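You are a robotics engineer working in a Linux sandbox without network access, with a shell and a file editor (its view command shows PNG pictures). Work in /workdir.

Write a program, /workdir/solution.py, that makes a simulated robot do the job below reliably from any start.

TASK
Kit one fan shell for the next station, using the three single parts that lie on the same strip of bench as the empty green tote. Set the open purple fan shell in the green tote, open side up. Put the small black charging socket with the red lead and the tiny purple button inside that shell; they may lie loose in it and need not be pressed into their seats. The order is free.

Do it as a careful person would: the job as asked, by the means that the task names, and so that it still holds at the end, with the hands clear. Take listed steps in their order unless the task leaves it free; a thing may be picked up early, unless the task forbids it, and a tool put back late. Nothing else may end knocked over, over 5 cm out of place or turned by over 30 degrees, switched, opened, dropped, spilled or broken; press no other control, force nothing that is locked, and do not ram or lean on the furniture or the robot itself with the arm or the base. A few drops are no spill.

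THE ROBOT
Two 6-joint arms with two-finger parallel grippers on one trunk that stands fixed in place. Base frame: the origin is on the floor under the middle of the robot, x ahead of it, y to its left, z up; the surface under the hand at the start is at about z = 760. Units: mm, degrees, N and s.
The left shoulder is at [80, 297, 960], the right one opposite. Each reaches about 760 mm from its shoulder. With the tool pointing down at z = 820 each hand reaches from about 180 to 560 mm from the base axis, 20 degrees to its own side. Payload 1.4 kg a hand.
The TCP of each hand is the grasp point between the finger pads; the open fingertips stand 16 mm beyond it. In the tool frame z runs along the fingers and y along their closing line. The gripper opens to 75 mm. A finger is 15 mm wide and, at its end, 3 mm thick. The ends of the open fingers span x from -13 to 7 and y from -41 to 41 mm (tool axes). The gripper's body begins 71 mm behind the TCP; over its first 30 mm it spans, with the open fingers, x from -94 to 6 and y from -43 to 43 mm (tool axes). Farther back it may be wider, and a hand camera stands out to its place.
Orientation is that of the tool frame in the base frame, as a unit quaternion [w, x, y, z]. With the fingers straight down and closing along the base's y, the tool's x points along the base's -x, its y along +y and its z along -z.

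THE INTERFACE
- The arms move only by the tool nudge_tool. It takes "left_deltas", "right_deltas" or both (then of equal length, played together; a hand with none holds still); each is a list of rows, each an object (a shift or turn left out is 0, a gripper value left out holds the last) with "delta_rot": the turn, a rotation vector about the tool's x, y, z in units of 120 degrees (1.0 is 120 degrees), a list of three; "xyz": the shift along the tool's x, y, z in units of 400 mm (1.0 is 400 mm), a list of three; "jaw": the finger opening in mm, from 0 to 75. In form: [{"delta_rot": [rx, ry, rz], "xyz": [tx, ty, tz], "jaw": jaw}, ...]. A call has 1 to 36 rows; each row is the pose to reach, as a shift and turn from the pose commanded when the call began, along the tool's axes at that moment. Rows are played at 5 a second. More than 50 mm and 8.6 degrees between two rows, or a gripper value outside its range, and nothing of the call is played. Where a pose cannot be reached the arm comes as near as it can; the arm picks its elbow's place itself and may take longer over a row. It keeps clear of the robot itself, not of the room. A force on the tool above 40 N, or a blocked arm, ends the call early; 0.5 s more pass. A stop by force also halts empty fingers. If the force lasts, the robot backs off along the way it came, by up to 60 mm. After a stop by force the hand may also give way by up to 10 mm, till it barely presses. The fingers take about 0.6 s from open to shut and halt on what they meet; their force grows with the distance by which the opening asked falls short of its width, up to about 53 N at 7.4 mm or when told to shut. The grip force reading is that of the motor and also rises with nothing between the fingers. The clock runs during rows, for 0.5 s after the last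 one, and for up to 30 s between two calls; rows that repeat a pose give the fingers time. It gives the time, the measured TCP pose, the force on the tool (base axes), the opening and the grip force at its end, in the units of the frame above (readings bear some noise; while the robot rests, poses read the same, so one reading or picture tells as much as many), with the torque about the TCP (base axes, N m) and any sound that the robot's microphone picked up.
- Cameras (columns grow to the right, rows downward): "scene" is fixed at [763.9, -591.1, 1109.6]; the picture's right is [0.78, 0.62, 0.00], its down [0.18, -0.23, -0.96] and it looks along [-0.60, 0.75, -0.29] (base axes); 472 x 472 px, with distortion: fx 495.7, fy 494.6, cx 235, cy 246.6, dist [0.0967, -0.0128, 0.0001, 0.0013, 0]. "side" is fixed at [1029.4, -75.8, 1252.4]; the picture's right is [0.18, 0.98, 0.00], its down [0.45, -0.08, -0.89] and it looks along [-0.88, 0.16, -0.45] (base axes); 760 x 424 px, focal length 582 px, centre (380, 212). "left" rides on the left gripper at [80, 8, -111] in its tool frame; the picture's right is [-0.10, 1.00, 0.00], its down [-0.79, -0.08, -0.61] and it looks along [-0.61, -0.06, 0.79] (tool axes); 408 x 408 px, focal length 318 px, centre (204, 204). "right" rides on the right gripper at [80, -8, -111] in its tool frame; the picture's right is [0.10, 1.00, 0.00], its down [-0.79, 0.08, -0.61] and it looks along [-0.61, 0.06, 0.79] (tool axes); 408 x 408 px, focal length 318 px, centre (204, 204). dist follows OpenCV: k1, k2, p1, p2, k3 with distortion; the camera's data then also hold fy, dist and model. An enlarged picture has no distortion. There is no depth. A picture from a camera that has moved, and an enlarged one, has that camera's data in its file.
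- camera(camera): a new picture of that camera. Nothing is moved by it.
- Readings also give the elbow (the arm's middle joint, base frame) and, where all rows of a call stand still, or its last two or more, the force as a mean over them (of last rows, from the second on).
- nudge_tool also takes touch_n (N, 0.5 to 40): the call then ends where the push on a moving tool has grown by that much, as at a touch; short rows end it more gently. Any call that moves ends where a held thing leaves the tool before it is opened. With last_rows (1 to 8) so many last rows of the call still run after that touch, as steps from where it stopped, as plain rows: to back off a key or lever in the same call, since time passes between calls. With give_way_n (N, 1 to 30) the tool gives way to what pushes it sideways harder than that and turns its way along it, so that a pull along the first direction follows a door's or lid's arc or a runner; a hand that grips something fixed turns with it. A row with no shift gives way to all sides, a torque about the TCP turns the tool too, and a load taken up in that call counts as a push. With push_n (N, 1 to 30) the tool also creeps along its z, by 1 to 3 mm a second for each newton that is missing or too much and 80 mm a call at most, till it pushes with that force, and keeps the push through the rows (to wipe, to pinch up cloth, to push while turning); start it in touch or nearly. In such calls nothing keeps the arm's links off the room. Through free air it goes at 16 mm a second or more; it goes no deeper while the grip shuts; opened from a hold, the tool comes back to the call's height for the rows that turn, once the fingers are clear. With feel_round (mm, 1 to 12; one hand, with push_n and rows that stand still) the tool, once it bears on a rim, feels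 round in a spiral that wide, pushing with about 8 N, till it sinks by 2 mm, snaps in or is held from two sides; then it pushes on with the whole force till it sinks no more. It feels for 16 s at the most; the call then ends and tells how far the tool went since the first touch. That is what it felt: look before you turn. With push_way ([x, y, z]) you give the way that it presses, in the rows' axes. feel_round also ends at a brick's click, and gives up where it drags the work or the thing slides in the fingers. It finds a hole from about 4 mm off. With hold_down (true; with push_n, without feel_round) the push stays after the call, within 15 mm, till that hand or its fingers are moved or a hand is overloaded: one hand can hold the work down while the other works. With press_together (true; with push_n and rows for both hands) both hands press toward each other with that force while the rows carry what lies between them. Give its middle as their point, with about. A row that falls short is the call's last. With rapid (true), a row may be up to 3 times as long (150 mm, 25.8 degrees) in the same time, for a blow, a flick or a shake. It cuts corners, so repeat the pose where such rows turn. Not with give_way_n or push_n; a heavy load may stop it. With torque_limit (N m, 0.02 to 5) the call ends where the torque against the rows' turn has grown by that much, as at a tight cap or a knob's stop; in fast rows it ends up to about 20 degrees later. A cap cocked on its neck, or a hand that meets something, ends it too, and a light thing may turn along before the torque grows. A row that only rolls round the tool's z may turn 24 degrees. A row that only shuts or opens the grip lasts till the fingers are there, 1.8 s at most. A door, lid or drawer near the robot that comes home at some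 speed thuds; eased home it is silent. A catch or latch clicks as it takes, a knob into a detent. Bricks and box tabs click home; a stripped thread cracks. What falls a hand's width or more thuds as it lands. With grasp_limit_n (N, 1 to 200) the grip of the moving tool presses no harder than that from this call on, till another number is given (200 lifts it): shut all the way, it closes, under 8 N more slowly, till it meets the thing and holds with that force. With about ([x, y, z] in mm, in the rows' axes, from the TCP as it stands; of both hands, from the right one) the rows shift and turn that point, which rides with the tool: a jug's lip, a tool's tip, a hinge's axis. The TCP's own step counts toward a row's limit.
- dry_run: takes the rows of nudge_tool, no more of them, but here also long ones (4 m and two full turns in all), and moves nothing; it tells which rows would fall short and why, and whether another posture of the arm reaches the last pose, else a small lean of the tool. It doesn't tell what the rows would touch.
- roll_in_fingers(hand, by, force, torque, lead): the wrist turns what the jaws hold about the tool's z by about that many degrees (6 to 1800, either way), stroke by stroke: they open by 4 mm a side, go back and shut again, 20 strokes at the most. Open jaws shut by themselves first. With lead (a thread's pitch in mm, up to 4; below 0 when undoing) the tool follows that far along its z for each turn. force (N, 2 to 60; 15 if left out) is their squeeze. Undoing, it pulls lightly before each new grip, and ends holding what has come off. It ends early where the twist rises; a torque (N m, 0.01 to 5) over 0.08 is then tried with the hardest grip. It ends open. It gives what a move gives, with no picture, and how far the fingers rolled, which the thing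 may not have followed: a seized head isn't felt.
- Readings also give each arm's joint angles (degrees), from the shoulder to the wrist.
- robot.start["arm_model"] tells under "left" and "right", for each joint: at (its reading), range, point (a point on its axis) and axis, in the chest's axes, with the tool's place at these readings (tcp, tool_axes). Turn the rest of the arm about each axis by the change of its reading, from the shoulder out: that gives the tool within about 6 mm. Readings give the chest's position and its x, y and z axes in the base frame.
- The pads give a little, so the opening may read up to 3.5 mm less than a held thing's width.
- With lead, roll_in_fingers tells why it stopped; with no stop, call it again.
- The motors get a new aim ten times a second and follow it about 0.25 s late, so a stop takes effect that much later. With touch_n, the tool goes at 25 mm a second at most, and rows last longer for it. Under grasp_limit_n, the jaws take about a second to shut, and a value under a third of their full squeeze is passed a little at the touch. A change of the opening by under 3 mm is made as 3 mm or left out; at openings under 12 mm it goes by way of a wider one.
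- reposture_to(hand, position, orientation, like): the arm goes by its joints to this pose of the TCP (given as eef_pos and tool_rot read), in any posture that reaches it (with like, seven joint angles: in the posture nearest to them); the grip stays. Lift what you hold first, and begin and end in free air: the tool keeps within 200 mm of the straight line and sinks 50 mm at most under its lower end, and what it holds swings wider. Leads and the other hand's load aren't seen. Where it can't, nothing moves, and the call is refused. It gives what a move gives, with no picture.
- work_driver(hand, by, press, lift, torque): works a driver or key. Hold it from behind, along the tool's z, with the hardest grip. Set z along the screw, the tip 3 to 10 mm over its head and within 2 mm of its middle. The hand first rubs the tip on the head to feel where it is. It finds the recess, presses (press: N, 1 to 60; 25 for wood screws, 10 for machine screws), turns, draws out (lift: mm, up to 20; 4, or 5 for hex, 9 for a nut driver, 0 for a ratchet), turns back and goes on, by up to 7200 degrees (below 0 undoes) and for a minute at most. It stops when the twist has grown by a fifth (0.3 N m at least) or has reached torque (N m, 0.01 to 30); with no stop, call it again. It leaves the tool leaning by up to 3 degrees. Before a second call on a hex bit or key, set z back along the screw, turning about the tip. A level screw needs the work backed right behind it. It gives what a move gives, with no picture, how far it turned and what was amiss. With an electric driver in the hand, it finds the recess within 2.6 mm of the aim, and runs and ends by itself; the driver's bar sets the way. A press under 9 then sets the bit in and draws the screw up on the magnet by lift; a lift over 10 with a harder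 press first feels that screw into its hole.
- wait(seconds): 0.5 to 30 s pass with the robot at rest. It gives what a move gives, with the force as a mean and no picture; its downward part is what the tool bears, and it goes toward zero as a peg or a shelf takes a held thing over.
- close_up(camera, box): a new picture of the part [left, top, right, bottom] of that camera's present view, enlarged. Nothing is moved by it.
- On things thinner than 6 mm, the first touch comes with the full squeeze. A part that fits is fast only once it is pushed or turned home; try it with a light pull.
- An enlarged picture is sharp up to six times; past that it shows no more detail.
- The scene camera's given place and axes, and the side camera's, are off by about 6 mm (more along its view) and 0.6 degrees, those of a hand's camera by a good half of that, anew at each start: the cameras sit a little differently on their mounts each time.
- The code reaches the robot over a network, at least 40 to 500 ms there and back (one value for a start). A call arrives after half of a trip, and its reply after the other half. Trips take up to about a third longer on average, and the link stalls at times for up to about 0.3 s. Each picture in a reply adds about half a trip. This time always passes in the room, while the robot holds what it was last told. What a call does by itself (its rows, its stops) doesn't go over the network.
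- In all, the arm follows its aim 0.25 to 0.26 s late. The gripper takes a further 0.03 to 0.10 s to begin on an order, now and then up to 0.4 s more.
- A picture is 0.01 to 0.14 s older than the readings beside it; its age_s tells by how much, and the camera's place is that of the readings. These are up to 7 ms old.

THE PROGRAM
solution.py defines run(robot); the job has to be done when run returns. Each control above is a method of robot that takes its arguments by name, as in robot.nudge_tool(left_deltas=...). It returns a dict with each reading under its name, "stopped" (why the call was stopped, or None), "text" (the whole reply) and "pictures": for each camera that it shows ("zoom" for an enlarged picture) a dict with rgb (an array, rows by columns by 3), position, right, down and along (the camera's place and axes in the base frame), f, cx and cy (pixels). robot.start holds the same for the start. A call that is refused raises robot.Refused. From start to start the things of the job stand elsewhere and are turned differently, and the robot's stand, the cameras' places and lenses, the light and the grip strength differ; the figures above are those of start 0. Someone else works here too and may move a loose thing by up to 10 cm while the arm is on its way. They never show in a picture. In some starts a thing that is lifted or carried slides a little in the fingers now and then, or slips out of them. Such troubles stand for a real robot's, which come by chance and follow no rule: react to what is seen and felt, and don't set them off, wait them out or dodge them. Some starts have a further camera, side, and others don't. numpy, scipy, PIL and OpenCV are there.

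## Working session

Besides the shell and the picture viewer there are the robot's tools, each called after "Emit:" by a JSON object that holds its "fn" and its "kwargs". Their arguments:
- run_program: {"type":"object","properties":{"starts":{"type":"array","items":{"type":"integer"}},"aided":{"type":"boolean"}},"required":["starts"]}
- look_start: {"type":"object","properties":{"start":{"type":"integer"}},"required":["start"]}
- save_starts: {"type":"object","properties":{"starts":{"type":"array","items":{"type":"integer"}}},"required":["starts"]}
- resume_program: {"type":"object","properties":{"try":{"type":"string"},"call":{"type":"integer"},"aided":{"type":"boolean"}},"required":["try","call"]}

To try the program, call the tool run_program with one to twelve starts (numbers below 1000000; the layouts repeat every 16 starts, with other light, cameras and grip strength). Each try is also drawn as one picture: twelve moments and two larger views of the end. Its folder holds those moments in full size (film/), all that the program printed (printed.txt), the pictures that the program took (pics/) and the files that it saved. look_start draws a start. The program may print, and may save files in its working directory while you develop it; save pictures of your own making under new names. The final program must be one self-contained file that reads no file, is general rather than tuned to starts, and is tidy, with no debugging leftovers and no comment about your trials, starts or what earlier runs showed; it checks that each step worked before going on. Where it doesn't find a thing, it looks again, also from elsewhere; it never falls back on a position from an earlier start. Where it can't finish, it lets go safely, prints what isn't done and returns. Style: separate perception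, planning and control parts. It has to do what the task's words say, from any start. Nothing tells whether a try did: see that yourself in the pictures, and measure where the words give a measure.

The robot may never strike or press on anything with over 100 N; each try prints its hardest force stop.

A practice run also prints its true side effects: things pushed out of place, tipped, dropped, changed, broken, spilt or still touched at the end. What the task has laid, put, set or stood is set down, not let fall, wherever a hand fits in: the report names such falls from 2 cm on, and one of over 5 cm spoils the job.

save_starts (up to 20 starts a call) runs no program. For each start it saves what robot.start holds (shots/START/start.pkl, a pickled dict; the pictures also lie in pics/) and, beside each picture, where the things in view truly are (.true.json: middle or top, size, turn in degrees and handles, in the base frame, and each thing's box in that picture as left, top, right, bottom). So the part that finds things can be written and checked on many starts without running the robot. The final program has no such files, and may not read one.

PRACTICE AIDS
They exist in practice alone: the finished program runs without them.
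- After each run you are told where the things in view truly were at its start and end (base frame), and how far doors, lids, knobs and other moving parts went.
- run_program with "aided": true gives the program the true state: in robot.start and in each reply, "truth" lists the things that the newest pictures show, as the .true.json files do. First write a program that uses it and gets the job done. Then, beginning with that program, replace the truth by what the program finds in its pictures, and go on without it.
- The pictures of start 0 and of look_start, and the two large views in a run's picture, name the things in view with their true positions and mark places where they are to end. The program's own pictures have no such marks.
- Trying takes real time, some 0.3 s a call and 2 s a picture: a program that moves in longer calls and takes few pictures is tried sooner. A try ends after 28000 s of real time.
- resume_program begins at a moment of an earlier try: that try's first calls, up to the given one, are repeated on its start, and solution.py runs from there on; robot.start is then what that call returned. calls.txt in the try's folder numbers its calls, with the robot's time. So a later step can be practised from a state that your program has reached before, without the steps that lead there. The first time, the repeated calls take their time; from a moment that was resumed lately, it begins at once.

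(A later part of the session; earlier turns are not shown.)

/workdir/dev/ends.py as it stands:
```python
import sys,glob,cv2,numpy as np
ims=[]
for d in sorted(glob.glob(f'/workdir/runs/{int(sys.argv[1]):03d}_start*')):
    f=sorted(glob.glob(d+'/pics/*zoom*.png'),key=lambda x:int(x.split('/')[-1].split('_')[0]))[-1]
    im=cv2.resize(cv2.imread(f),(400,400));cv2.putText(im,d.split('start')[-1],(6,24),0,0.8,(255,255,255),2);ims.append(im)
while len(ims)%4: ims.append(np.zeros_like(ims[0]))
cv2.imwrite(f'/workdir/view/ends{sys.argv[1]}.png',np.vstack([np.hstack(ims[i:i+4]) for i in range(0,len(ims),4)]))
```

View /workdir/view/ends29.png

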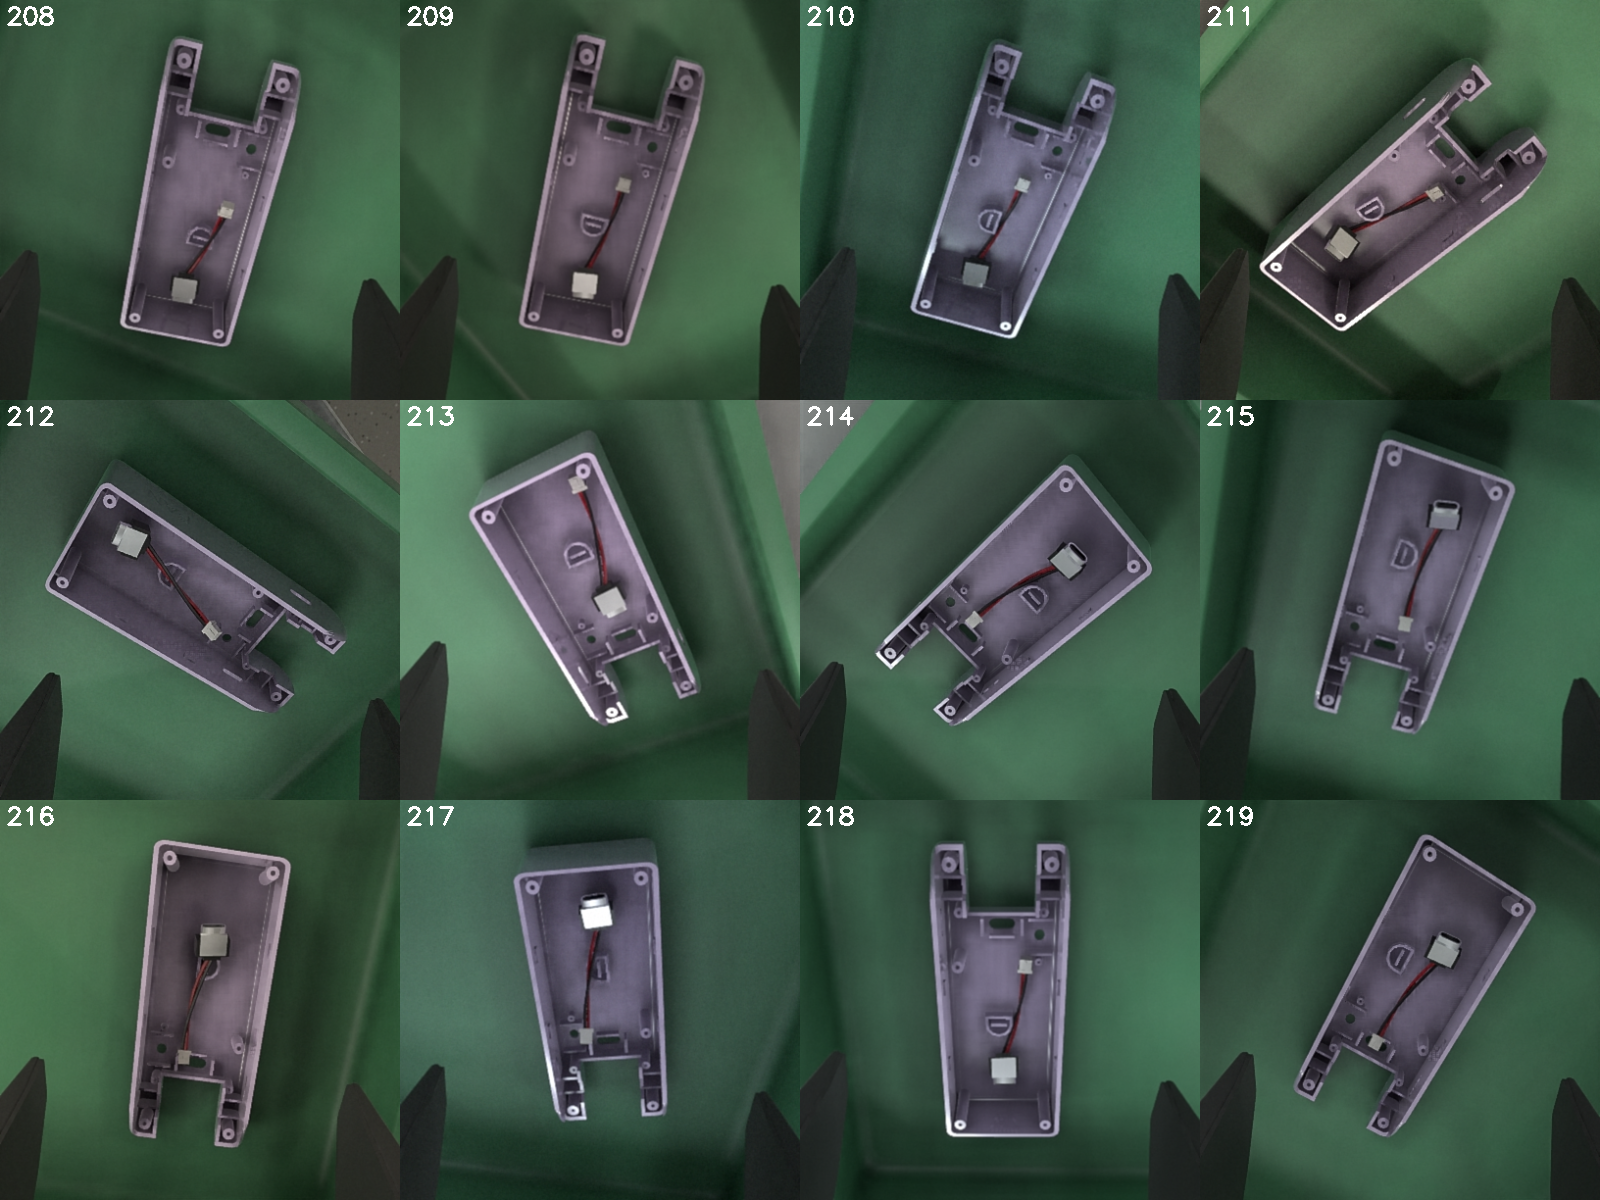

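View /workdir/runs/029_start213/film.png

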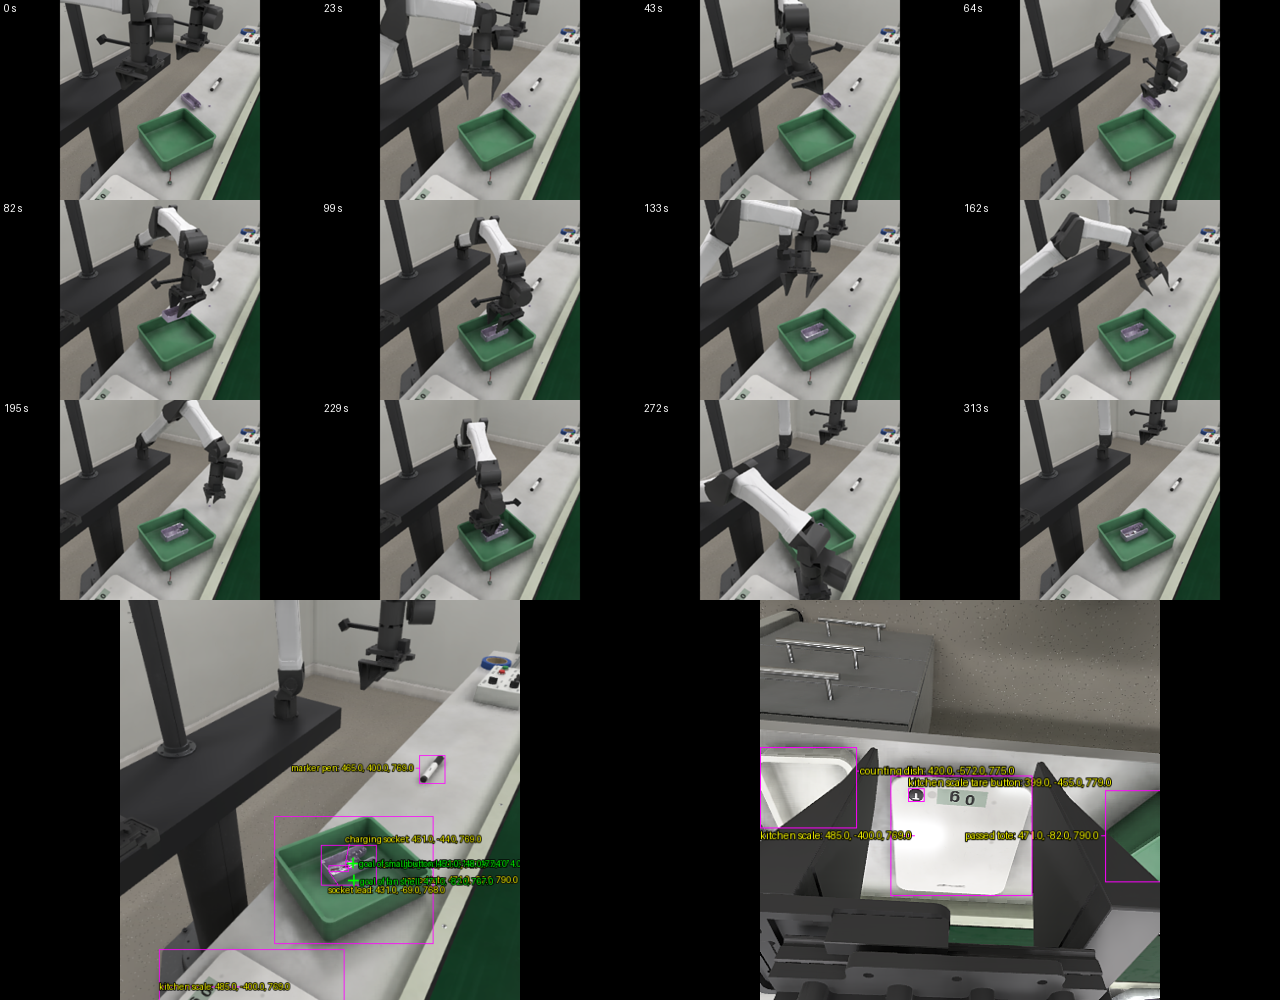

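Emit:
{"fn": "run_program", "kwargs": {"starts": [220,221,222,223,40012,51213,63422,77775,123456,345674,600005,900004], "aided": false}}

```text
start 220: the program ran to its end; ended at 253 s after 160 calls; force stops 0; side effects: none; picture: runs/030_start220/film.png
truly, at the start (base frame, mm): fan shell middle [381.0, 101.0, 774.0], turned -164.0 degrees; passed tote middle [415.0, -82.0, 790.0], turned 27.0 degrees; charging socket middle [491.0, -245.0, 764.0], turned 130.0 degrees; small button middle [425.0, 261.0, 762.0], turned 133.0 degrees; socket lead middle [476.0, -217.0, 763.0], turned to -0.0 degrees (shut 0.0, open 105.0); marker pen middle [415.0, 400.0, 769.0], turned 90.0 degrees; kitchen scale middle [435.0, -400.0, 769.0], turned -90.0 degrees; kitchen scale tare button middle [349.0, -455.0, 779.0], slid to -0.0 (shut 0.0, open 2.0)
truly, at the end (base frame, mm): fan shell middle [384.0, -59.0, 777.0], turned -153.0 degrees; passed tote middle [415.0, -82.0, 790.0], turned 27.0 degrees; charging socket middle [413.0, -43.0, 770.0], turned -147.0 degrees; small button middle [401.0, -55.0, 768.0], turned -152.0 degrees; kitchen scale tare button middle [349.0, -455.0, 779.0], slid to -0.0 (shut 0.0, open 2.0); marker pen middle [415.0, 400.0, 769.0], turned 90.0 degrees; kitchen scale middle [435.0, -400.0, 769.0], turned -90.0 degrees; counting dish middle [370.0, -572.0, 775.0], turned 93.0 degrees; bottom left spares cabinet drawer middle [500.0, -715.0, 783.0], slid to 0.0 (shut 0.0, open 109.0); socket lead middle [383.0, -54.0, 768.0], turned to 4.5 degrees (shut 0.0, open 105.0)
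truly, parts that move: socket lead turns from 0 (shut) to 105 (open) degrees: -0 at the start, -0.1 to 4.5 on the way, 4.5 at the end; kitchen scale tare button slides from 0 (shut) to 2 (open) mm: -0 at the start, -0 to -0 on the way, -0 at the end; bottom left spares cabinet drawer slides from 0 (shut) to 109 (open) mm: 0 at the start, 0 to 0 on the way, 0 at the end
The fan shell is kitted.

start 221: the program ran to its end; ended at 241 s after 146 calls; force stops 0; side effects: none; picture: runs/030_start221/film.png
truly, at the start (base frame, mm): fan shell middle [534.0, 206.0, 774.0], turned -153.0 degrees; passed tote middle [494.0, 10.0, 790.0], turned 4.0 degrees; charging socket middle [541.0, -145.0, 764.0], turned 130.0 degrees; small button middle [445.0, 204.0, 762.0], turned 173.0 degrees; socket lead middle [526.0, -117.0, 763.0], turned to -0.0 degrees (shut 0.0, open 105.0); kitchen scale tare button middle [399.0, -355.0, 779.0], slid to -0.0 (shut 0.0, open 2.0); kitchen scale middle [485.0, -300.0, 769.0], turned -90.0 degrees; marker pen middle [465.0, 500.0, 769.0], turned 90.0 degrees
truly, at the end (base frame, mm): fan shell middle [474.0, 9.0, 777.0], turned 49.0 degrees; passed tote middle [494.0, 10.0, 790.0], turned 4.0 degrees; charging socket middle [455.0, -8.0, 772.0], turned 60.0 degrees; small button middle [472.0, 5.0, 768.0], turned 146.0 degrees; kitchen scale tare button middle [399.0, -355.0, 779.0], slid to -0.0 (shut 0.0, open 2.0); counting dish middle [420.0, -472.0, 775.0], turned 93.0 degrees; marker pen middle [465.0, 500.0, 769.0], turned 90.0 degrees; kitchen scale middle [485.0, -300.0, 769.0], turned -90.0 degrees; small button middle [541.0, -601.0, 948.0], turned 38.0 degrees; top left spares cabinet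 drawer middle [550.0, -615.0, 957.0], slid to 0.0 (shut 0.0, open 109.0); second left spares cabinet drawer middle [550.0, -615.0, 899.0], slid to 0.0 (shut 0.0, open 109.0); third left spares cabinet drawer middle [550.0, -615.0, 841.0], slid to 0.0 (shut 0.0, open 109.0); bottom left spares cabinet drawer middle [550.0, -615.0, 783.0], slid to 0.0 (shut 0.0, open 109.0); bottom middle spares cabinet drawer middle [550.0, -705.0, 783.0], slid to 0.0 (shut 0.0, open 109.0)
truly, parts that move: socket lead turns from 0 (shut) to 105 (open) degrees: -0 at the start, -0.1 to 59.3 on the way, 52 at the end; kitchen scale tare button slides from 0 (shut) to 2 (open) mm: -0 at the start, -0 to -0 on the way, -0 at the end; second left spares cabinet drawer slides from 0 (shut) to 109 (open) mm: 0 at the start, 0 to 0 on the way, 0 at the end; third left spares cabinet drawer slides from 0 (shut) to 109 (open) mm: 0 at the start, 0 to 0 on the way, 0 at the end; second middle spares cabinet drawer slides from 0 (shut) to 109 (open) mm: 0 at the start, 0 to 0 on the way, 0 at the end; third middle spares cabinet drawer slides from 0 (shut) to 109 (open) mm: 0 at the start, 0 to 0 on the way, 0 at the end; top left spares cabinet drawer slides from 0 (shut) to 109 (open) mm: 0 at the start, 0 to 0 on the way, 0 at the end; bottom left spares cabinet drawer slides from 0 (shut) to 109 (open) mm: 0 at the start, 0 to 0 on the way, 0 at the end
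The fan shell is kitted.

start 222: the program ran to its end; ended at 286 s after 173 calls; force stops 0; side effects: none; picture: runs/030_start222/film.png
truly, at the start (base frame, mm): fan shell middle [456.0, 262.0, 774.0], turned -158.0 degrees; passed tote middle [433.0, -6.0, 790.0], turned -86.0 degrees; charging socket middle [491.0, -195.0, 764.0], turned 130.0 degrees; small button middle [349.0, 310.0, 762.0], turned 44.0 degrees; socket lead middle [476.0, -167.0, 763.0], turned to -0.0 degrees (shut 0.0, open 105.0); marker pen middle [415.0, 450.0, 769.0], turned 90.0 degrees; kitchen scale middle [435.0, -350.0, 769.0], turned -90.0 degrees; kitchen scale tare button middle [349.0, -405.0, 779.0], slid to -0.0 (shut 0.0, open 2.0)
truly, at the end (base frame, mm): fan shell middle [432.0, -22.0, 777.0], turned -131.0 degrees; passed tote middle [433.0, -6.0, 790.0], turned -86.0 degrees; charging socket middle [452.0, 1.0, 770.0], turned -125.0 degrees; small button middle [439.0, -15.0, 768.0], turned 137.0 degrees; kitchen scale tare button middle [349.0, -405.0, 779.0], slid to -0.0 (shut 0.0, open 2.0); counting dish middle [370.0, -522.0, 775.0], turned 93.0 degrees; marker pen middle [415.0, 450.0, 769.0], turned 90.0 degrees; kitchen scale middle [435.0, -350.0, 769.0], turned -90.0 degrees; bottom left spares cabinet drawer middle [500.0, -665.0, 783.0], slid to 0.0 (shut 0.0, open 109.0)
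truly, parts that move: socket lead turns from 0 (shut) to 105 (open) degrees: -0 at the start, -0.1 to 29.5 on the way, 29.5 at the end; kitchen scale tare button slides from 0 (shut) to 2 (open) mm: -0 at the start, -0 to -0 on the way, -0 at the end; bottom left spares cabinet drawer slides from 0 (shut) to 109 (open) mm: 0 at the start, 0 to 0 on the way, 0 at the end
Setback: the fan shell isn't where it was
The fan shell is kitted.

start 223: the program ran to its end; ended at 310 s after 162 calls; force stops 0; side effects: none; picture: runs/030_start223/film.png
truly, at the start (base frame, mm): fan shell middle [426.0, 294.0, 774.0], turned -134.0 degrees; passed tote middle [328.0, -14.0, 790.0], turned -93.0 degrees; charging socket middle [441.0, -196.0, 764.0], turned 130.0 degrees; small button middle [488.0, 168.0, 762.0], turned 113.0 degrees; socket lead middle [426.0, -167.0, 763.0], turned to -0.0 degrees (shut 0.0, open 105.0); marker pen middle [365.0, 450.0, 769.0], turned 90.0 degrees; kitchen scale middle [385.0, -350.0, 769.0], turned -90.0 degrees; kitchen scale tare button middle [299.0, -405.0, 779.0], slid to -0.0 (shut 0.0, open 2.0)
truly, at the end (base frame, mm): fan shell middle [323.0, -51.0, 777.0], turned 177.0 degrees; passed tote middle [328.0, -14.0, 790.0], turned -93.0 degrees; charging socket middle [357.0, -54.0, 771.0], turned -178.0 degrees; small button middle [336.0, -50.0, 768.0], turned 88.0 degrees; kitchen scale tare button middle [299.0, -405.0, 779.0], slid to -0.0 (shut 0.0, open 2.0); marker pen middle [365.0, 450.0, 769.0], turned 90.0 degrees; counting dish middle [320.0, -522.0, 775.0], turned 93.0 degrees; kitchen scale middle [385.0, -350.0, 769.0], turned -90.0 degrees; socket lead middle [327.0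, -47.0, 778.0], turned to 32.5 degrees (shut 0.0, open 105.0)
truly, parts that move: socket lead turns from 0 (shut) to 105 (open) degrees: -0 at the start, -0.1 to 32.5 on the way, 32.5 at the end; kitchen scale tare button slides from 0 (shut) to 2 (open) mm: -0 at the start, -0 to -0 on the way, -0 at the end
Setback: the fan shell isn't where it was
The fan shell is kitted.

start 40012: the program ran to its end; ended at 258 s after 151 calls; force stops 0; side effects: none; picture: runs/030_start40012/film.png
truly, at the start (base frame, mm): fan shell middle [381.0, 101.0, 774.0], turned -164.0 degrees; passed tote middle [415.0, -82.0, 790.0], turned 27.0 degrees; charging socket middle [491.0, -245.0, 764.0], turned 130.0 degrees; small button middle [425.0, 261.0, 762.0], turned 133.0 degrees; socket lead middle [476.0, -217.0, 763.0], turned to -0.0 degrees (shut 0.0, open 105.0); marker pen middle [415.0, 400.0, 769.0], turned 90.0 degrees; kitchen scale middle [435.0, -400.0, 769.0], turned -90.0 degrees
truly, at the end (base frame, mm): fan shell middle [383.0, -60.0, 777.0], turned -153.0 degrees; passed tote middle [415.0, -82.0, 790.0], turned 27.0 degrees; charging socket middle [412.0, -44.0, 771.0], turned -148.0 degrees; small button middle [394.0, -54.0, 768.0], turned 111.0 degrees; kitchen scale tare button middle [349.0, -455.0, 779.0], slid to -0.0 (shut 0.0, open 2.0); marker pen middle [415.0, 400.0, 769.0], turned 90.0 degrees; kitchen scale middle [435.0, -400.0, 769.0], turned -90.0 degrees; counting dish middle [370.0, -572.0, 775.0], turned 93.0 degrees; socket lead middle [384.0, -53.0, 779.0], turned to 34.9 degrees (shut 0.0, open 105.0)
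truly, parts that move: socket lead turns from 0 (shut) to 105 (open) degrees: -0 at the start, -0.1 to 34.9 on the way, 34.9 at the end; kitchen scale tare button slides from 0 (shut) to 2 (open) mm: -0 at the start, -0 to -0 on the way, -0 at the end; bottom left spares cabinet drawer slides from 0 (shut) to 109 (open) mm: 0 at the start, 0 to 0 on the way, 0 at the end
The fan shell is kitted.

start 51213: the program ran to its end; ended at 237 s after 147 calls; force stops 0; side effects: none; picture: runs/030_start51213/film.png
truly, at the start (base frame, mm): fan shell middle [534.0, 206.0, 774.0], turned -153.0 degrees; passed tote middle [494.0, 10.0, 790.0], turned 4.0 degrees; charging socket middle [541.0, -145.0, 764.0], turned 130.0 degrees; small button middle [445.0, 204.0, 762.0], turned 173.0 degrees; socket lead middle [526.0, -117.0, 763.0], turned to -0.0 degrees (shut 0.0, open 105.0); kitchen scale tare button middle [399.0, -355.0, 779.0], slid to -0.0 (shut 0.0, open 2.0); marker pen middle [465.0, 500.0, 769.0], turned 90.0 degrees; kitchen scale middle [485.0, -300.0, 769.0], turned -90.0 degrees
truly, at the end (base frame, mm): fan shell middle [470.0, 3.0, 777.0], turned 48.0 degrees; passed tote middle [494.0, 10.0, 790.0], turned 4.0 degrees; charging socket middle [446.0, -20.0, 770.0], turned 53.0 degrees; small button middle [463.0, -9.0, 768.0], turned 141.0 degrees; kitchen scale tare button middle [399.0, -355.0, 779.0], slid to -0.0 (shut 0.0, open 2.0); counting dish middle [420.0, -472.0, 775.0], turned 93.0 degrees; marker pen middle [465.0, 500.0, 769.0], turned 90.0 degrees; kitchen scale middle [485.0, -300.0, 769.0], turned -90.0 degrees; bottom left spares cabinet drawer middle [550.0, -615.0, 783.0], slid to 0.0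 (shut 0.0, open 109.0)
truly, parts that move: socket lead turns from 0 (shut) to 105 (open) degrees: -0 at the start, -0.1 to 33.8 on the way, 33.8 at the end; kitchen scale tare button slides from 0 (shut) to 2 (open) mm: -0 at the start, -0 to -0 on the way, -0 at the end; second left spares cabinet drawer slides from 0 (shut) to 109 (open) mm: 0 at the start, 0 to 0 on the way, 0 at the end; second middle spares cabinet drawer slides from 0 (shut) to 109 (open) mm: 0 at the start, 0 to 0 on the way, 0 at the end; third middle spares cabinet drawer slides from 0 (shut) to 109 (open) mm: 0 at the start, 0 to 0 on the way, 0 at the end; bottom left spares cabinet drawer slides from 0 (shut) to 109 (open) mm: 0 at the start, 0 to 0 on the way, 0 at the end
The fan shell is kitted.

start 63422: the program ran to its end; ended at 247 s after 150 calls; force stops 0; side effects: none; picture: runs/030_start63422/film.png
truly, at the start (base frame, mm): fan shell middle [456.0, 262.0, 774.0], turned -158.0 degrees; passed tote middle [433.0, -6.0, 790.0], turned -86.0 degrees; charging socket middle [491.0, -196.0, 764.0], turned 130.0 degrees; small button middle [349.0, 310.0, 762.0], turned 44.0 degrees; marker pen middle [415.0, 450.0, 769.0], turned 90.0 degrees; socket lead middle [476.0, -167.0, 763.0], turned to -0.0 degrees (shut 0.0, open 105.0); kitchen scale middle [435.0, -350.0, 769.0], turned -90.0 degrees
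truly, at the end (base frame, mm): fan shell middle [436.0, -22.0, 777.0], turned -131.0 degrees; passed tote middle [433.0, -6.0, 790.0], turned -86.0 degrees; charging socket middle [459.0, 3.0, 770.0], turned -127.0 degrees; small button middle [443.0, -10.0, 768.0], turned 134.0 degrees; kitchen scale tare button middle [349.0, -405.0, 779.0], slid to -0.0 (shut 0.0, open 2.0); counting dish middle [370.0, -522.0, 775.0], turned 93.0 degrees; marker pen middle [415.0, 450.0, 769.0], turned 90.0 degrees; kitchen scale middle [435.0, -350.0, 769.0], turned -90.0 degrees; bottom left spares cabinet drawer middle [500.0, -666.0, 783.0], slid to 0.0 (shut 0.0, open 109.0)
truly, parts that move: socket lead turns from 0 (shut) to 105 (open) degrees: -0 at the start, -0 to 28 on the way, 28 at the end; kitchen scale tare button slides from 0 (shut) to 2 (open) mm: -0 at the start, -0 to -0 on the way, -0 at the end; bottom left spares cabinet drawer slides from 0 (shut) to 109 (open) mm: 0 at the start, 0 to 0 on the way, 0 at the end
The fan shell is kitted.

start 77775: the program ran to its end; ended at 242 s after 141 calls; force stops 0; side effects: none; picture: runs/030_start77775/film.png
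truly, at the start (base frame, mm): fan shell middle [426.0, 294.0, 774.0], turned -134.0 degrees; passed tote middle [328.0, -14.0, 790.0], turned -93.0 degrees; charging socket middle [441.0, -196.0, 764.0], turned 130.0 degrees; small button middle [488.0, 168.0, 762.0], turned 113.0 degrees; marker pen middle [365.0, 450.0, 769.0], turned 90.0 degrees; socket lead middle [426.0, -167.0, 763.0], turned to -0.0 degrees (shut 0.0, open 105.0); kitchen scale middle [385.0, -350.0, 769.0], turned -90.0 degrees; kitchen scale tare button middle [299.0, -405.0, 779.0], slid to -0.0 (shut 0.0, open 2.0)
truly, at the end (base frame, mm): fan shell middle [326.0, -54.0, 777.0], turned 177.0 degrees; passed tote middle [328.0, -14.0, 790.0], turned -93.0 degrees; charging socket middle [359.0, -55.0, 770.0], turned -180.0 degrees; small button middle [337.0, -52.0, 768.0], turned 87.0 degrees; kitchen scale tare button middle [299.0, -405.0, 779.0], slid to -0.0 (shut 0.0, open 2.0); marker pen middle [365.0, 450.0, 769.0], turned 90.0 degrees; counting dish middle [320.0, -522.0, 775.0], turned 93.0 degrees; kitchen scale middle [385.0, -350.0, 769.0], turned -90.0 degrees; socket lead middle [330.0, -47.0, 777.0], turned to 25.7 degrees (shut 0.0, open 105.0)
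truly, parts that move: socket lead turns from 0 (shut) to 105 (open) degrees: -0 at the start, -0.1 to 25.7 on the way, 25.7 at the end; kitchen scale tare button slides from 0 (shut) to 2 (open) mm: -0 at the start, -0 to -0 on the way, -0 at the end
The fan shell is kitted.

start 123456: the program ran to its end; ended at 261 s after 162 calls; force stops 0; side effects: none; picture: runs/030_start123456/film.png
truly, at the start (base frame, mm): fan shell middle [469.0, 280.0, 774.0], turned 49.0 degrees; passed tote middle [347.0, -3.0, 790.0], turned -68.0 degrees; charging socket middle [441.0, -196.0, 764.0], turned 130.0 degrees; small button middle [334.0, 260.0, 762.0], turned 175.0 degrees; socket lead middle [426.0, -167.0, 763.0], turned to -0.0 degrees (shut 0.0, open 105.0); marker pen middle [365.0, 450.0, 769.0], turned 90.0 degrees; kitchen scale middle [385.0, -350.0, 769.0], turned -90.0 degrees; kitchen scale tare button middle [299.0, -405.0, 779.0], slid to -0.0 (shut 0.0, open 2.0)
truly, at the end (base frame, mm): fan shell middle [353.0, -26.0, 777.0], turned -143.0 degrees; passed tote middle [347.0, -3.0, 790.0], turned -68.0 degrees; charging socket middle [384.0, -3.0, 770.0], turned -138.0 degrees; small button middle [362.0, -17.0, 768.0], turned 123.0 degrees; kitchen scale tare button middle [299.0, -405.0, 779.0], slid to -0.0 (shut 0.0, open 2.0); marker pen middle [365.0, 450.0, 769.0], turned 90.0 degrees; counting dish middle [320.0, -522.0, 775.0], turned 93.0 degrees; kitchen scale middle [385.0, -350.0, 769.0], turned -90.0 degrees; bottom left spares cabinet drawer middle [450.0, -665.0, 783.0], slid to 0.0 (shut 0.0, open 109.0)
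truly, parts that move: socket lead turns from 0 (shut) to 105 (open) degrees: -0 at the start, -0.1 to 24.1 on the way, 24.1 at the end; kitchen scale tare button slides from 0 (shut) to 2 (open) mm: -0 at the start, -0 to -0 on the way, -0 at the end; bottom left spares cabinet drawer slides from 0 (shut) to 109 (open) mm: 0 at the start, 0 to 0 on the way, 0 at the end
The fan shell is kitted.

start 345674: the program ran to its end; ended at 262 s after 174 calls; force stops 0; side effects: none; picture: runs/030_start345674/film.png
truly, at the start (base frame, mm): fan shell middle [544.0, 314.0, 774.0], turned -125.0 degrees; passed tote middle [395.0, -18.0, 790.0], turned -50.0 degrees; charging socket middle [491.0, -195.0, 764.0], turned 130.0 degrees; small button middle [419.0, 303.0, 762.0], turned -129.0 degrees; marker pen middle [415.0, 450.0, 769.0], turned 90.0 degrees; socket lead middle [476.0, -167.0, 763.0], turned to -0.0 degrees (shut 0.0, open 105.0); kitchen scale middle [435.0, -350.0, 769.0], turned -90.0 degrees; kitchen scale tare button middle [349.0, -405.0, 779.0], slid to -0.0 (shut 0.0, open 2.0)
truly, at the end (base frame, mm): fan shell middle [420.0, -50.0, 777.0], turned 40.0 degrees; passed tote middle [395.0, -18.0, 790.0], turned -50.0 degrees; charging socket middle [397.0, -69.0, 769.0], turned 46.0 degrees; small button middle [411.0, -56.0, 768.0], turned 125.0 degrees; kitchen scale tare button middle [349.0, -405.0, 779.0], slid to -0.0 (shut 0.0, open 2.0); counting dish middle [370.0, -522.0, 775.0], turned 93.0 degrees; marker pen middle [415.0, 450.0, 769.0], turned 90.0 degrees; kitchen scale middle [435.0, -350.0, 769.0], turned -90.0 degrees; bottom left spares cabinet drawer middle [500.0, -665.0, 783.0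], slid to 0.0 (shut 0.0, open 109.0); socket lead middle [423.0, -53.0, 779.0], turned to 16.4 degrees (shut 0.0, open 105.0)
truly, parts that move: socket lead turns from 0 (shut) to 105 (open) degrees: -0 at the start, -0.1 to 16.4 on the way, 16.4 at the end; kitchen scale tare button slides from 0 (shut) to 2 (open) mm: -0 at the start, -0 to -0 on the way, -0 at the end; bottom left spares cabinet drawer slides from 0 (shut) to 109 (open) mm: 0 at the start, 0 to 0 on the way, 0 at the end
The fan shell is kitted.

start 600005: the program ran to its end; ended at 300 s after 150 calls; force stops 0; side effects: none; picture: runs/030_start600005/film.png
truly, at the start (base frame, mm): fan shell middle [418.0, 177.0, 774.0], turned -30.0 degrees; passed tote middle [472.0, -83.0, 790.0], turned -117.0 degrees; charging socket middle [541.0, -245.0, 764.0], turned 130.0 degrees; small button middle [503.0, 205.0, 762.0], turned -151.0 degrees; socket lead middle [526.0, -217.0, 763.0], turned to -0.0 degrees (shut 0.0, open 105.0); marker pen middle [465.0, 400.0, 769.0], turned 90.0 degrees; kitchen scale middle [485.0, -400.0, 769.0], turned -90.0 degrees; kitchen scale tare button middle [399.0, -455.0, 779.0], slid to -0.0 (shut 0.0, open 2.0)
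truly, at the end (base frame, mm): fan shell middle [466.0, -63.0, 777.0], turned -87.0 degrees; passed tote middle [472.0, -83.0, 790.0], turned -117.0 degrees; charging socket middle [462.0, -41.0, 771.0], turned -81.0 degrees; small button middle [466.0, -58.0, 768.0], turned 94.0 degrees; kitchen scale tare button middle [399.0, -455.0, 779.0], slid to -0.0 (shut 0.0, open 2.0); marker pen middle [465.0, 400.0, 769.0], turned 90.0 degrees; counting dish middle [420.0, -572.0, 775.0], turned 93.0 degrees; kitchen scale middle [485.0, -400.0, 769.0], turned -90.0 degrees; socket lead middle [460.0, -73.0, 768.0], turned to 15.7 degrees (shut 0.0, open 105.0)
truly, parts that move: socket lead turns from 0 (shut) to 105 (open) degrees: -0 at the start, -13.6 to 15.8 on the way, 15.7 at the end; kitchen scale tare button slides from 0 (shut) to 2 (open) mm: -0 at the start, -0 to -0 on the way, -0 at the end
The fan shell is kitted.

start 900004: the program ran to its end; ended at 282 s after 140 calls; force stops 0; side effects: none; picture: runs/030_start900004/film.png
truly, at the start (base frame, mm): fan shell middle [557.0, 216.0, 774.0], turned 134.0 degrees; passed tote middle [449.0, 25.0, 790.0], turned 13.0 degrees; charging socket middle [541.0, -196.0, 764.0], turned 130.0 degrees; small button middle [423.0, 324.0, 762.0], turned -12.0 degrees; marker pen middle [465.0, 450.0, 769.0], turned 90.0 degrees; socket lead middle [526.0, -167.0, 763.0], turned to -0.0 degrees (shut 0.0, open 105.0); kitchen scale middle [485.0, -350.0, 769.0], turned -90.0 degrees; kitchen scale tare button middle [399.0, -405.0, 779.0], slid to -0.0 (shut 0.0, open 2.0)
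truly, at the end (base frame, mm): fan shell middle [412.0, 14.0, 777.0], turned 102.0 degrees; passed tote middle [449.0, 25.0, 790.0], turned 13.0 degrees; charging socket middle [415.0, -11.0, 771.0], turned 106.0 degrees; small button middle [409.0, 7.0, 768.0], turned -85.0 degrees; kitchen scale tare button middle [399.0, -405.0, 779.0], slid to -0.0 (shut 0.0, open 2.0); counting dish middle [420.0, -522.0, 775.0], turned 93.0 degrees; marker pen middle [465.0, 450.0, 769.0], turned 90.0 degrees; kitchen scale middle [485.0, -350.0, 769.0], turned -90.0 degrees; bottom left spares cabinet drawer middle [550.0, -666.0, 783.0], slid to 0.0 (shut 0.0, open 109.0)
truly, parts that move: socket lead turns from 0 (shut) to 105 (open) degrees: -0 at the start, -0.1 to 26.8 on the way, 26.7 at the end; kitchen scale tare button slides from 0 (shut) to 2 (open) mm: -0 at the start, -0 to -0 on the way, -0 at the end; third left spares cabinet drawer slides from 0 (shut) to 109 (open) mm: 0 at the start, 0 to 0 on the way, 0 at the end; bottom left spares cabinet drawer slides from 0 (shut) to 109 (open) mm: 0 at the start, 0 to 0 on the way, 0 at the end
The fan shell is kitted.
```

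```bash
cd /workdir && python dev/ends.py 30; ls runs/030_start40012/film runs/030_start40012/pics | tail -40; cat runs/030_start40012/printed.txt | tail -5; python - <<'EOF'
import json,glob
for f in glob.glob('/workdir/shots/100/pics/*.true.json')[:4]:
    for t in json.load(open(f))['things']:
        if 'socket' in t['name'] or 'shell' in t['name']: print(t)
    print()
EOF
```

```text
079_zoom.json
079_zoom.png
081_zoom.json
081_zoom.png
096_zoom.json
096_zoom.png
104_zoom.json
104_zoom.png
110_left.json
110_left.png
111_zoom.json
111_zoom.png
113_zoom.json
113_zoom.png
130_left.json
130_left.png
131_zoom.json
131_zoom.png
135_right.json
135_right.png
136_zoom.json
136_zoom.png
138_right.json
138_right.png
139_zoom.json
139_zoom.png
142_zoom.json
142_zoom.png
155_zoom.json
155_zoom.png
161_right.json
161_right.png
162_zoom.json
162_zoom.png
164_zoom.json
164_zoom.png
179_right.json
179_right.png
180_zoom.json
180_zoom.png
The fan shell is kitted.
{'name': 'fan shell', 'centre': [557.0, 216.0, 774.0], 'size': [105.0, 44.0, 27.0], 'yaw': 134.0, 'tilt': 0, 'foot_top_z': [760.0, 787.0], 'box': [316, 334, 407, 377]}
{'name': 'charging socket', 'centre': [541.0, -195.0, 764.0], 'size': [6.0, 12.0, 12.0], 'yaw': 130.0, 'tilt': 104, 'foot_top_z': [760.0, 768.0], 'box': [126, 298, 135, 305]}
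{'name': 'socket lead', 'centre': [526.0, -167.0, 763.0], 'moves': 'turns', 'axis': [0.76, 0.65, 0.0], 'pivot': [537.0, -191.0, 763.0], 'now': -0.0, 'shut_open': [0.0, 105.0], 'box': [135, 300, 162, 305]}

{'name': 'fan shell', 'centre': [557.0, 216.0, 774.0], 'size': [105.0, 44.0, 27.0], 'yaw': 134.0, 'tilt': 0, 'foot_top_z': [760.0, 787.0], 'box': [335, 323, 389, 367]}
{'name': 'charging socket', 'centre': [541.0, -195.0, 764.0], 'size': [6.0, 12.0, 12.0], 'yaw': 130.0, 'tilt': 104, 'foot_top_z': [760.0, 768.0], 'box': [66, 373, 78, 381]}
{'name': 'socket lead', 'centre': [526.0, -167.0, 763.0], 'moves': 'turns', 'axis': [0.76, 0.65, 0.0], 'pivot': [537.0, -191.0, 763.0], 'now': -0.0, 'shut_open': [0.0, 105.0], 'box': [78, 364, 107, 376]}

{'name': 'fan shell', 'centre': [557.0, 216.0, 774.0], 'size': [105.0, 44.0, 27.0], 'yaw': 134.0, 'tilt': 0, 'foot_top_z': [760.0, 787.0]}
{'name': 'charging socket', 'centre': [541.0, -195.0, 764.0], 'size': [6.0, 12.0, 12.0], 'yaw': 130.0, 'tilt': 104, 'foot_top_z': [760.0, 768.0]}
{'name': 'socket lead', 'centre': [526.0, -167.0, 763.0], 'moves': 'turns', 'axis': [0.76, 0.65, 0.0], 'pivot': [537.0, -191.0, 763.0], 'now': -0.0, 'shut_open': [0.0, 105.0]}

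{'name': 'fan shell', 'centre': [557.0, 216.0, 774.0], 'size': [105.0, 44.0, 27.0], 'yaw': 134.0, 'tilt': 0, 'foot_top_z': [760.0, 787.0], 'box': [32, 250, 56, 274]}
{'name': 'charging socket', 'centre': [541.0, -195.0, 764.0], 'size': [6.0, 12.0, 12.0], 'yaw': 130.0, 'tilt': 104, 'foot_top_z': [760.0, 768.0]}
{'name': 'socket lead', 'centre': [526.0, -167.0, 763.0], 'moves': 'turns', 'axis': [0.76, 0.65, 0.0], 'pivot': [537.0, -191.0, 763.0], 'now': -0.0, 'shut_open': [0.0, 105.0]}
```

View /workdir/view/ends30.png

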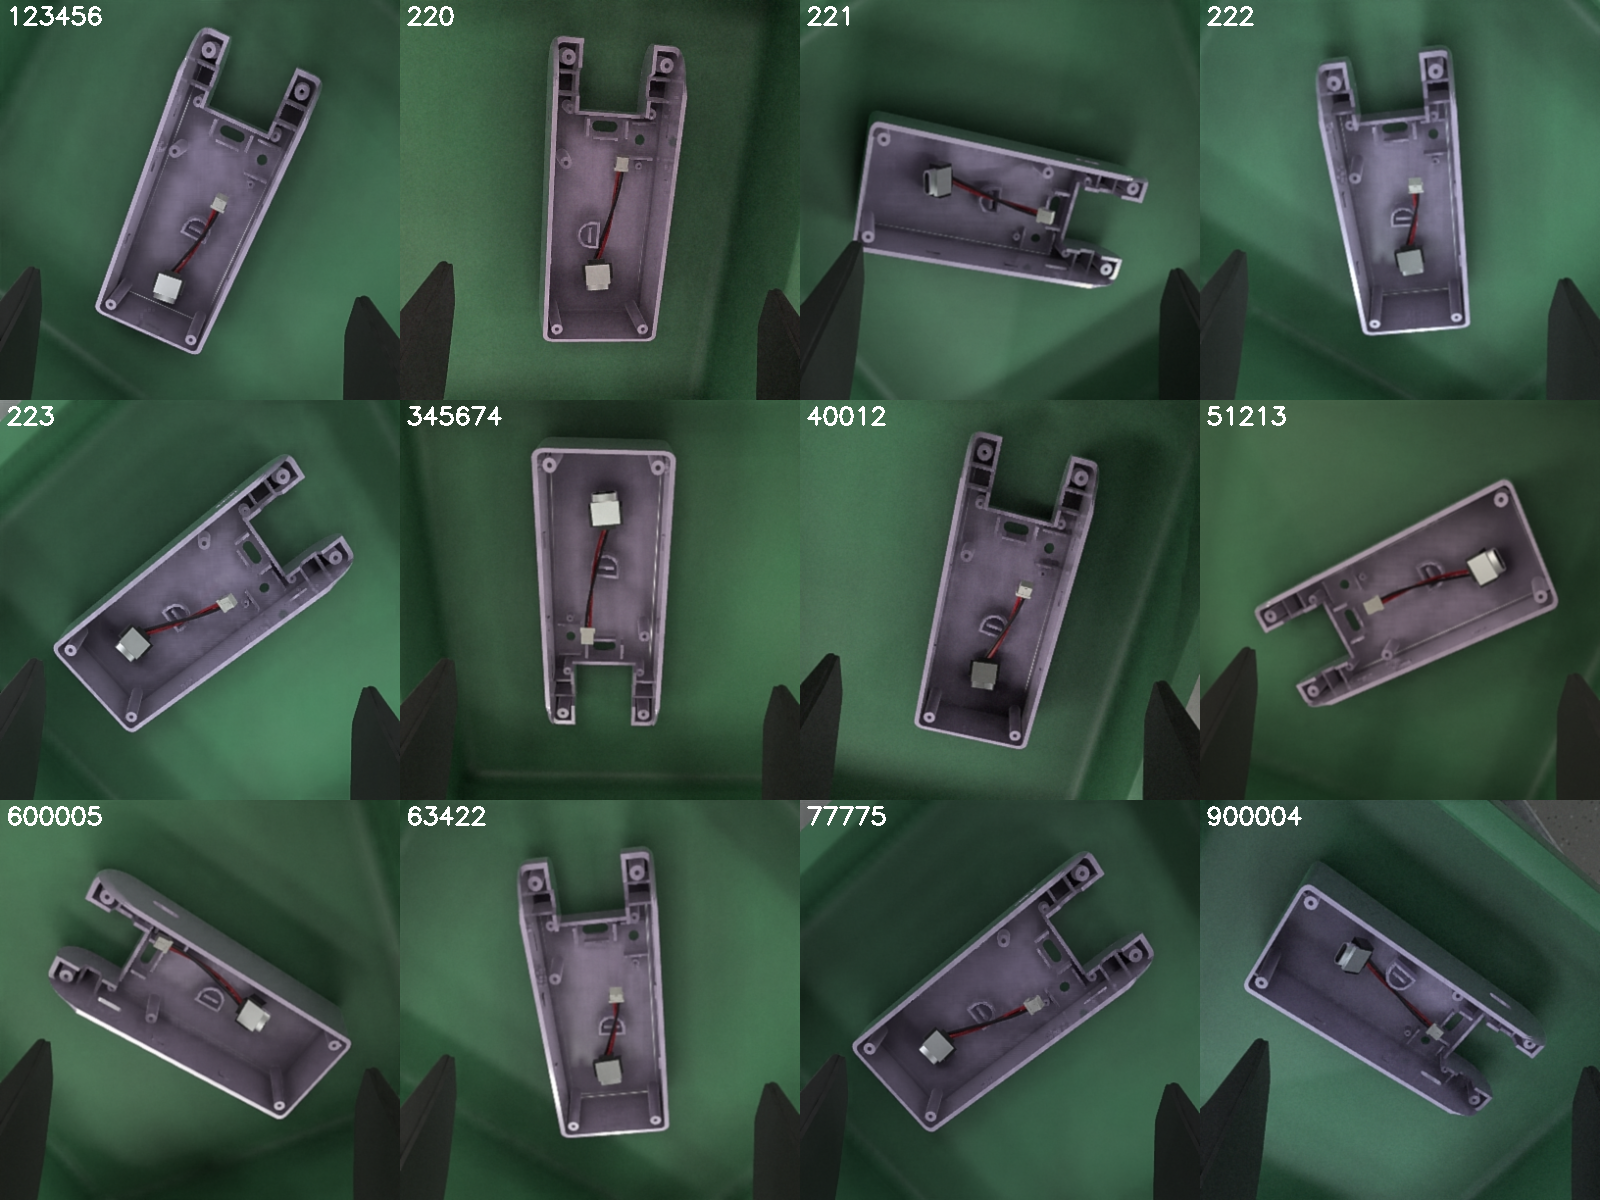

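```bash
cd /workdir && md5sum solution.py runs/029_start208/solution.py runs/030_start900004/solution.py; grep -c Setback runs/029_*/printed.txt runs/030_*/printed.txt | grep -v ':0'
```

```text
733d86b4c44ebeaf564b490130536383  solution.py
733d86b4c44ebeaf564b490130536383  runs/029_start208/solution.py
733d86b4c44ebeaf564b490130536383  runs/030_start900004/solution.py
runs/029_start214/printed.txt:1
runs/029_start217/printed.txt:1
runs/029_start219/printed.txt:1
runs/030_start222/printed.txt:1
runs/030_start223/printed.txt:1
```

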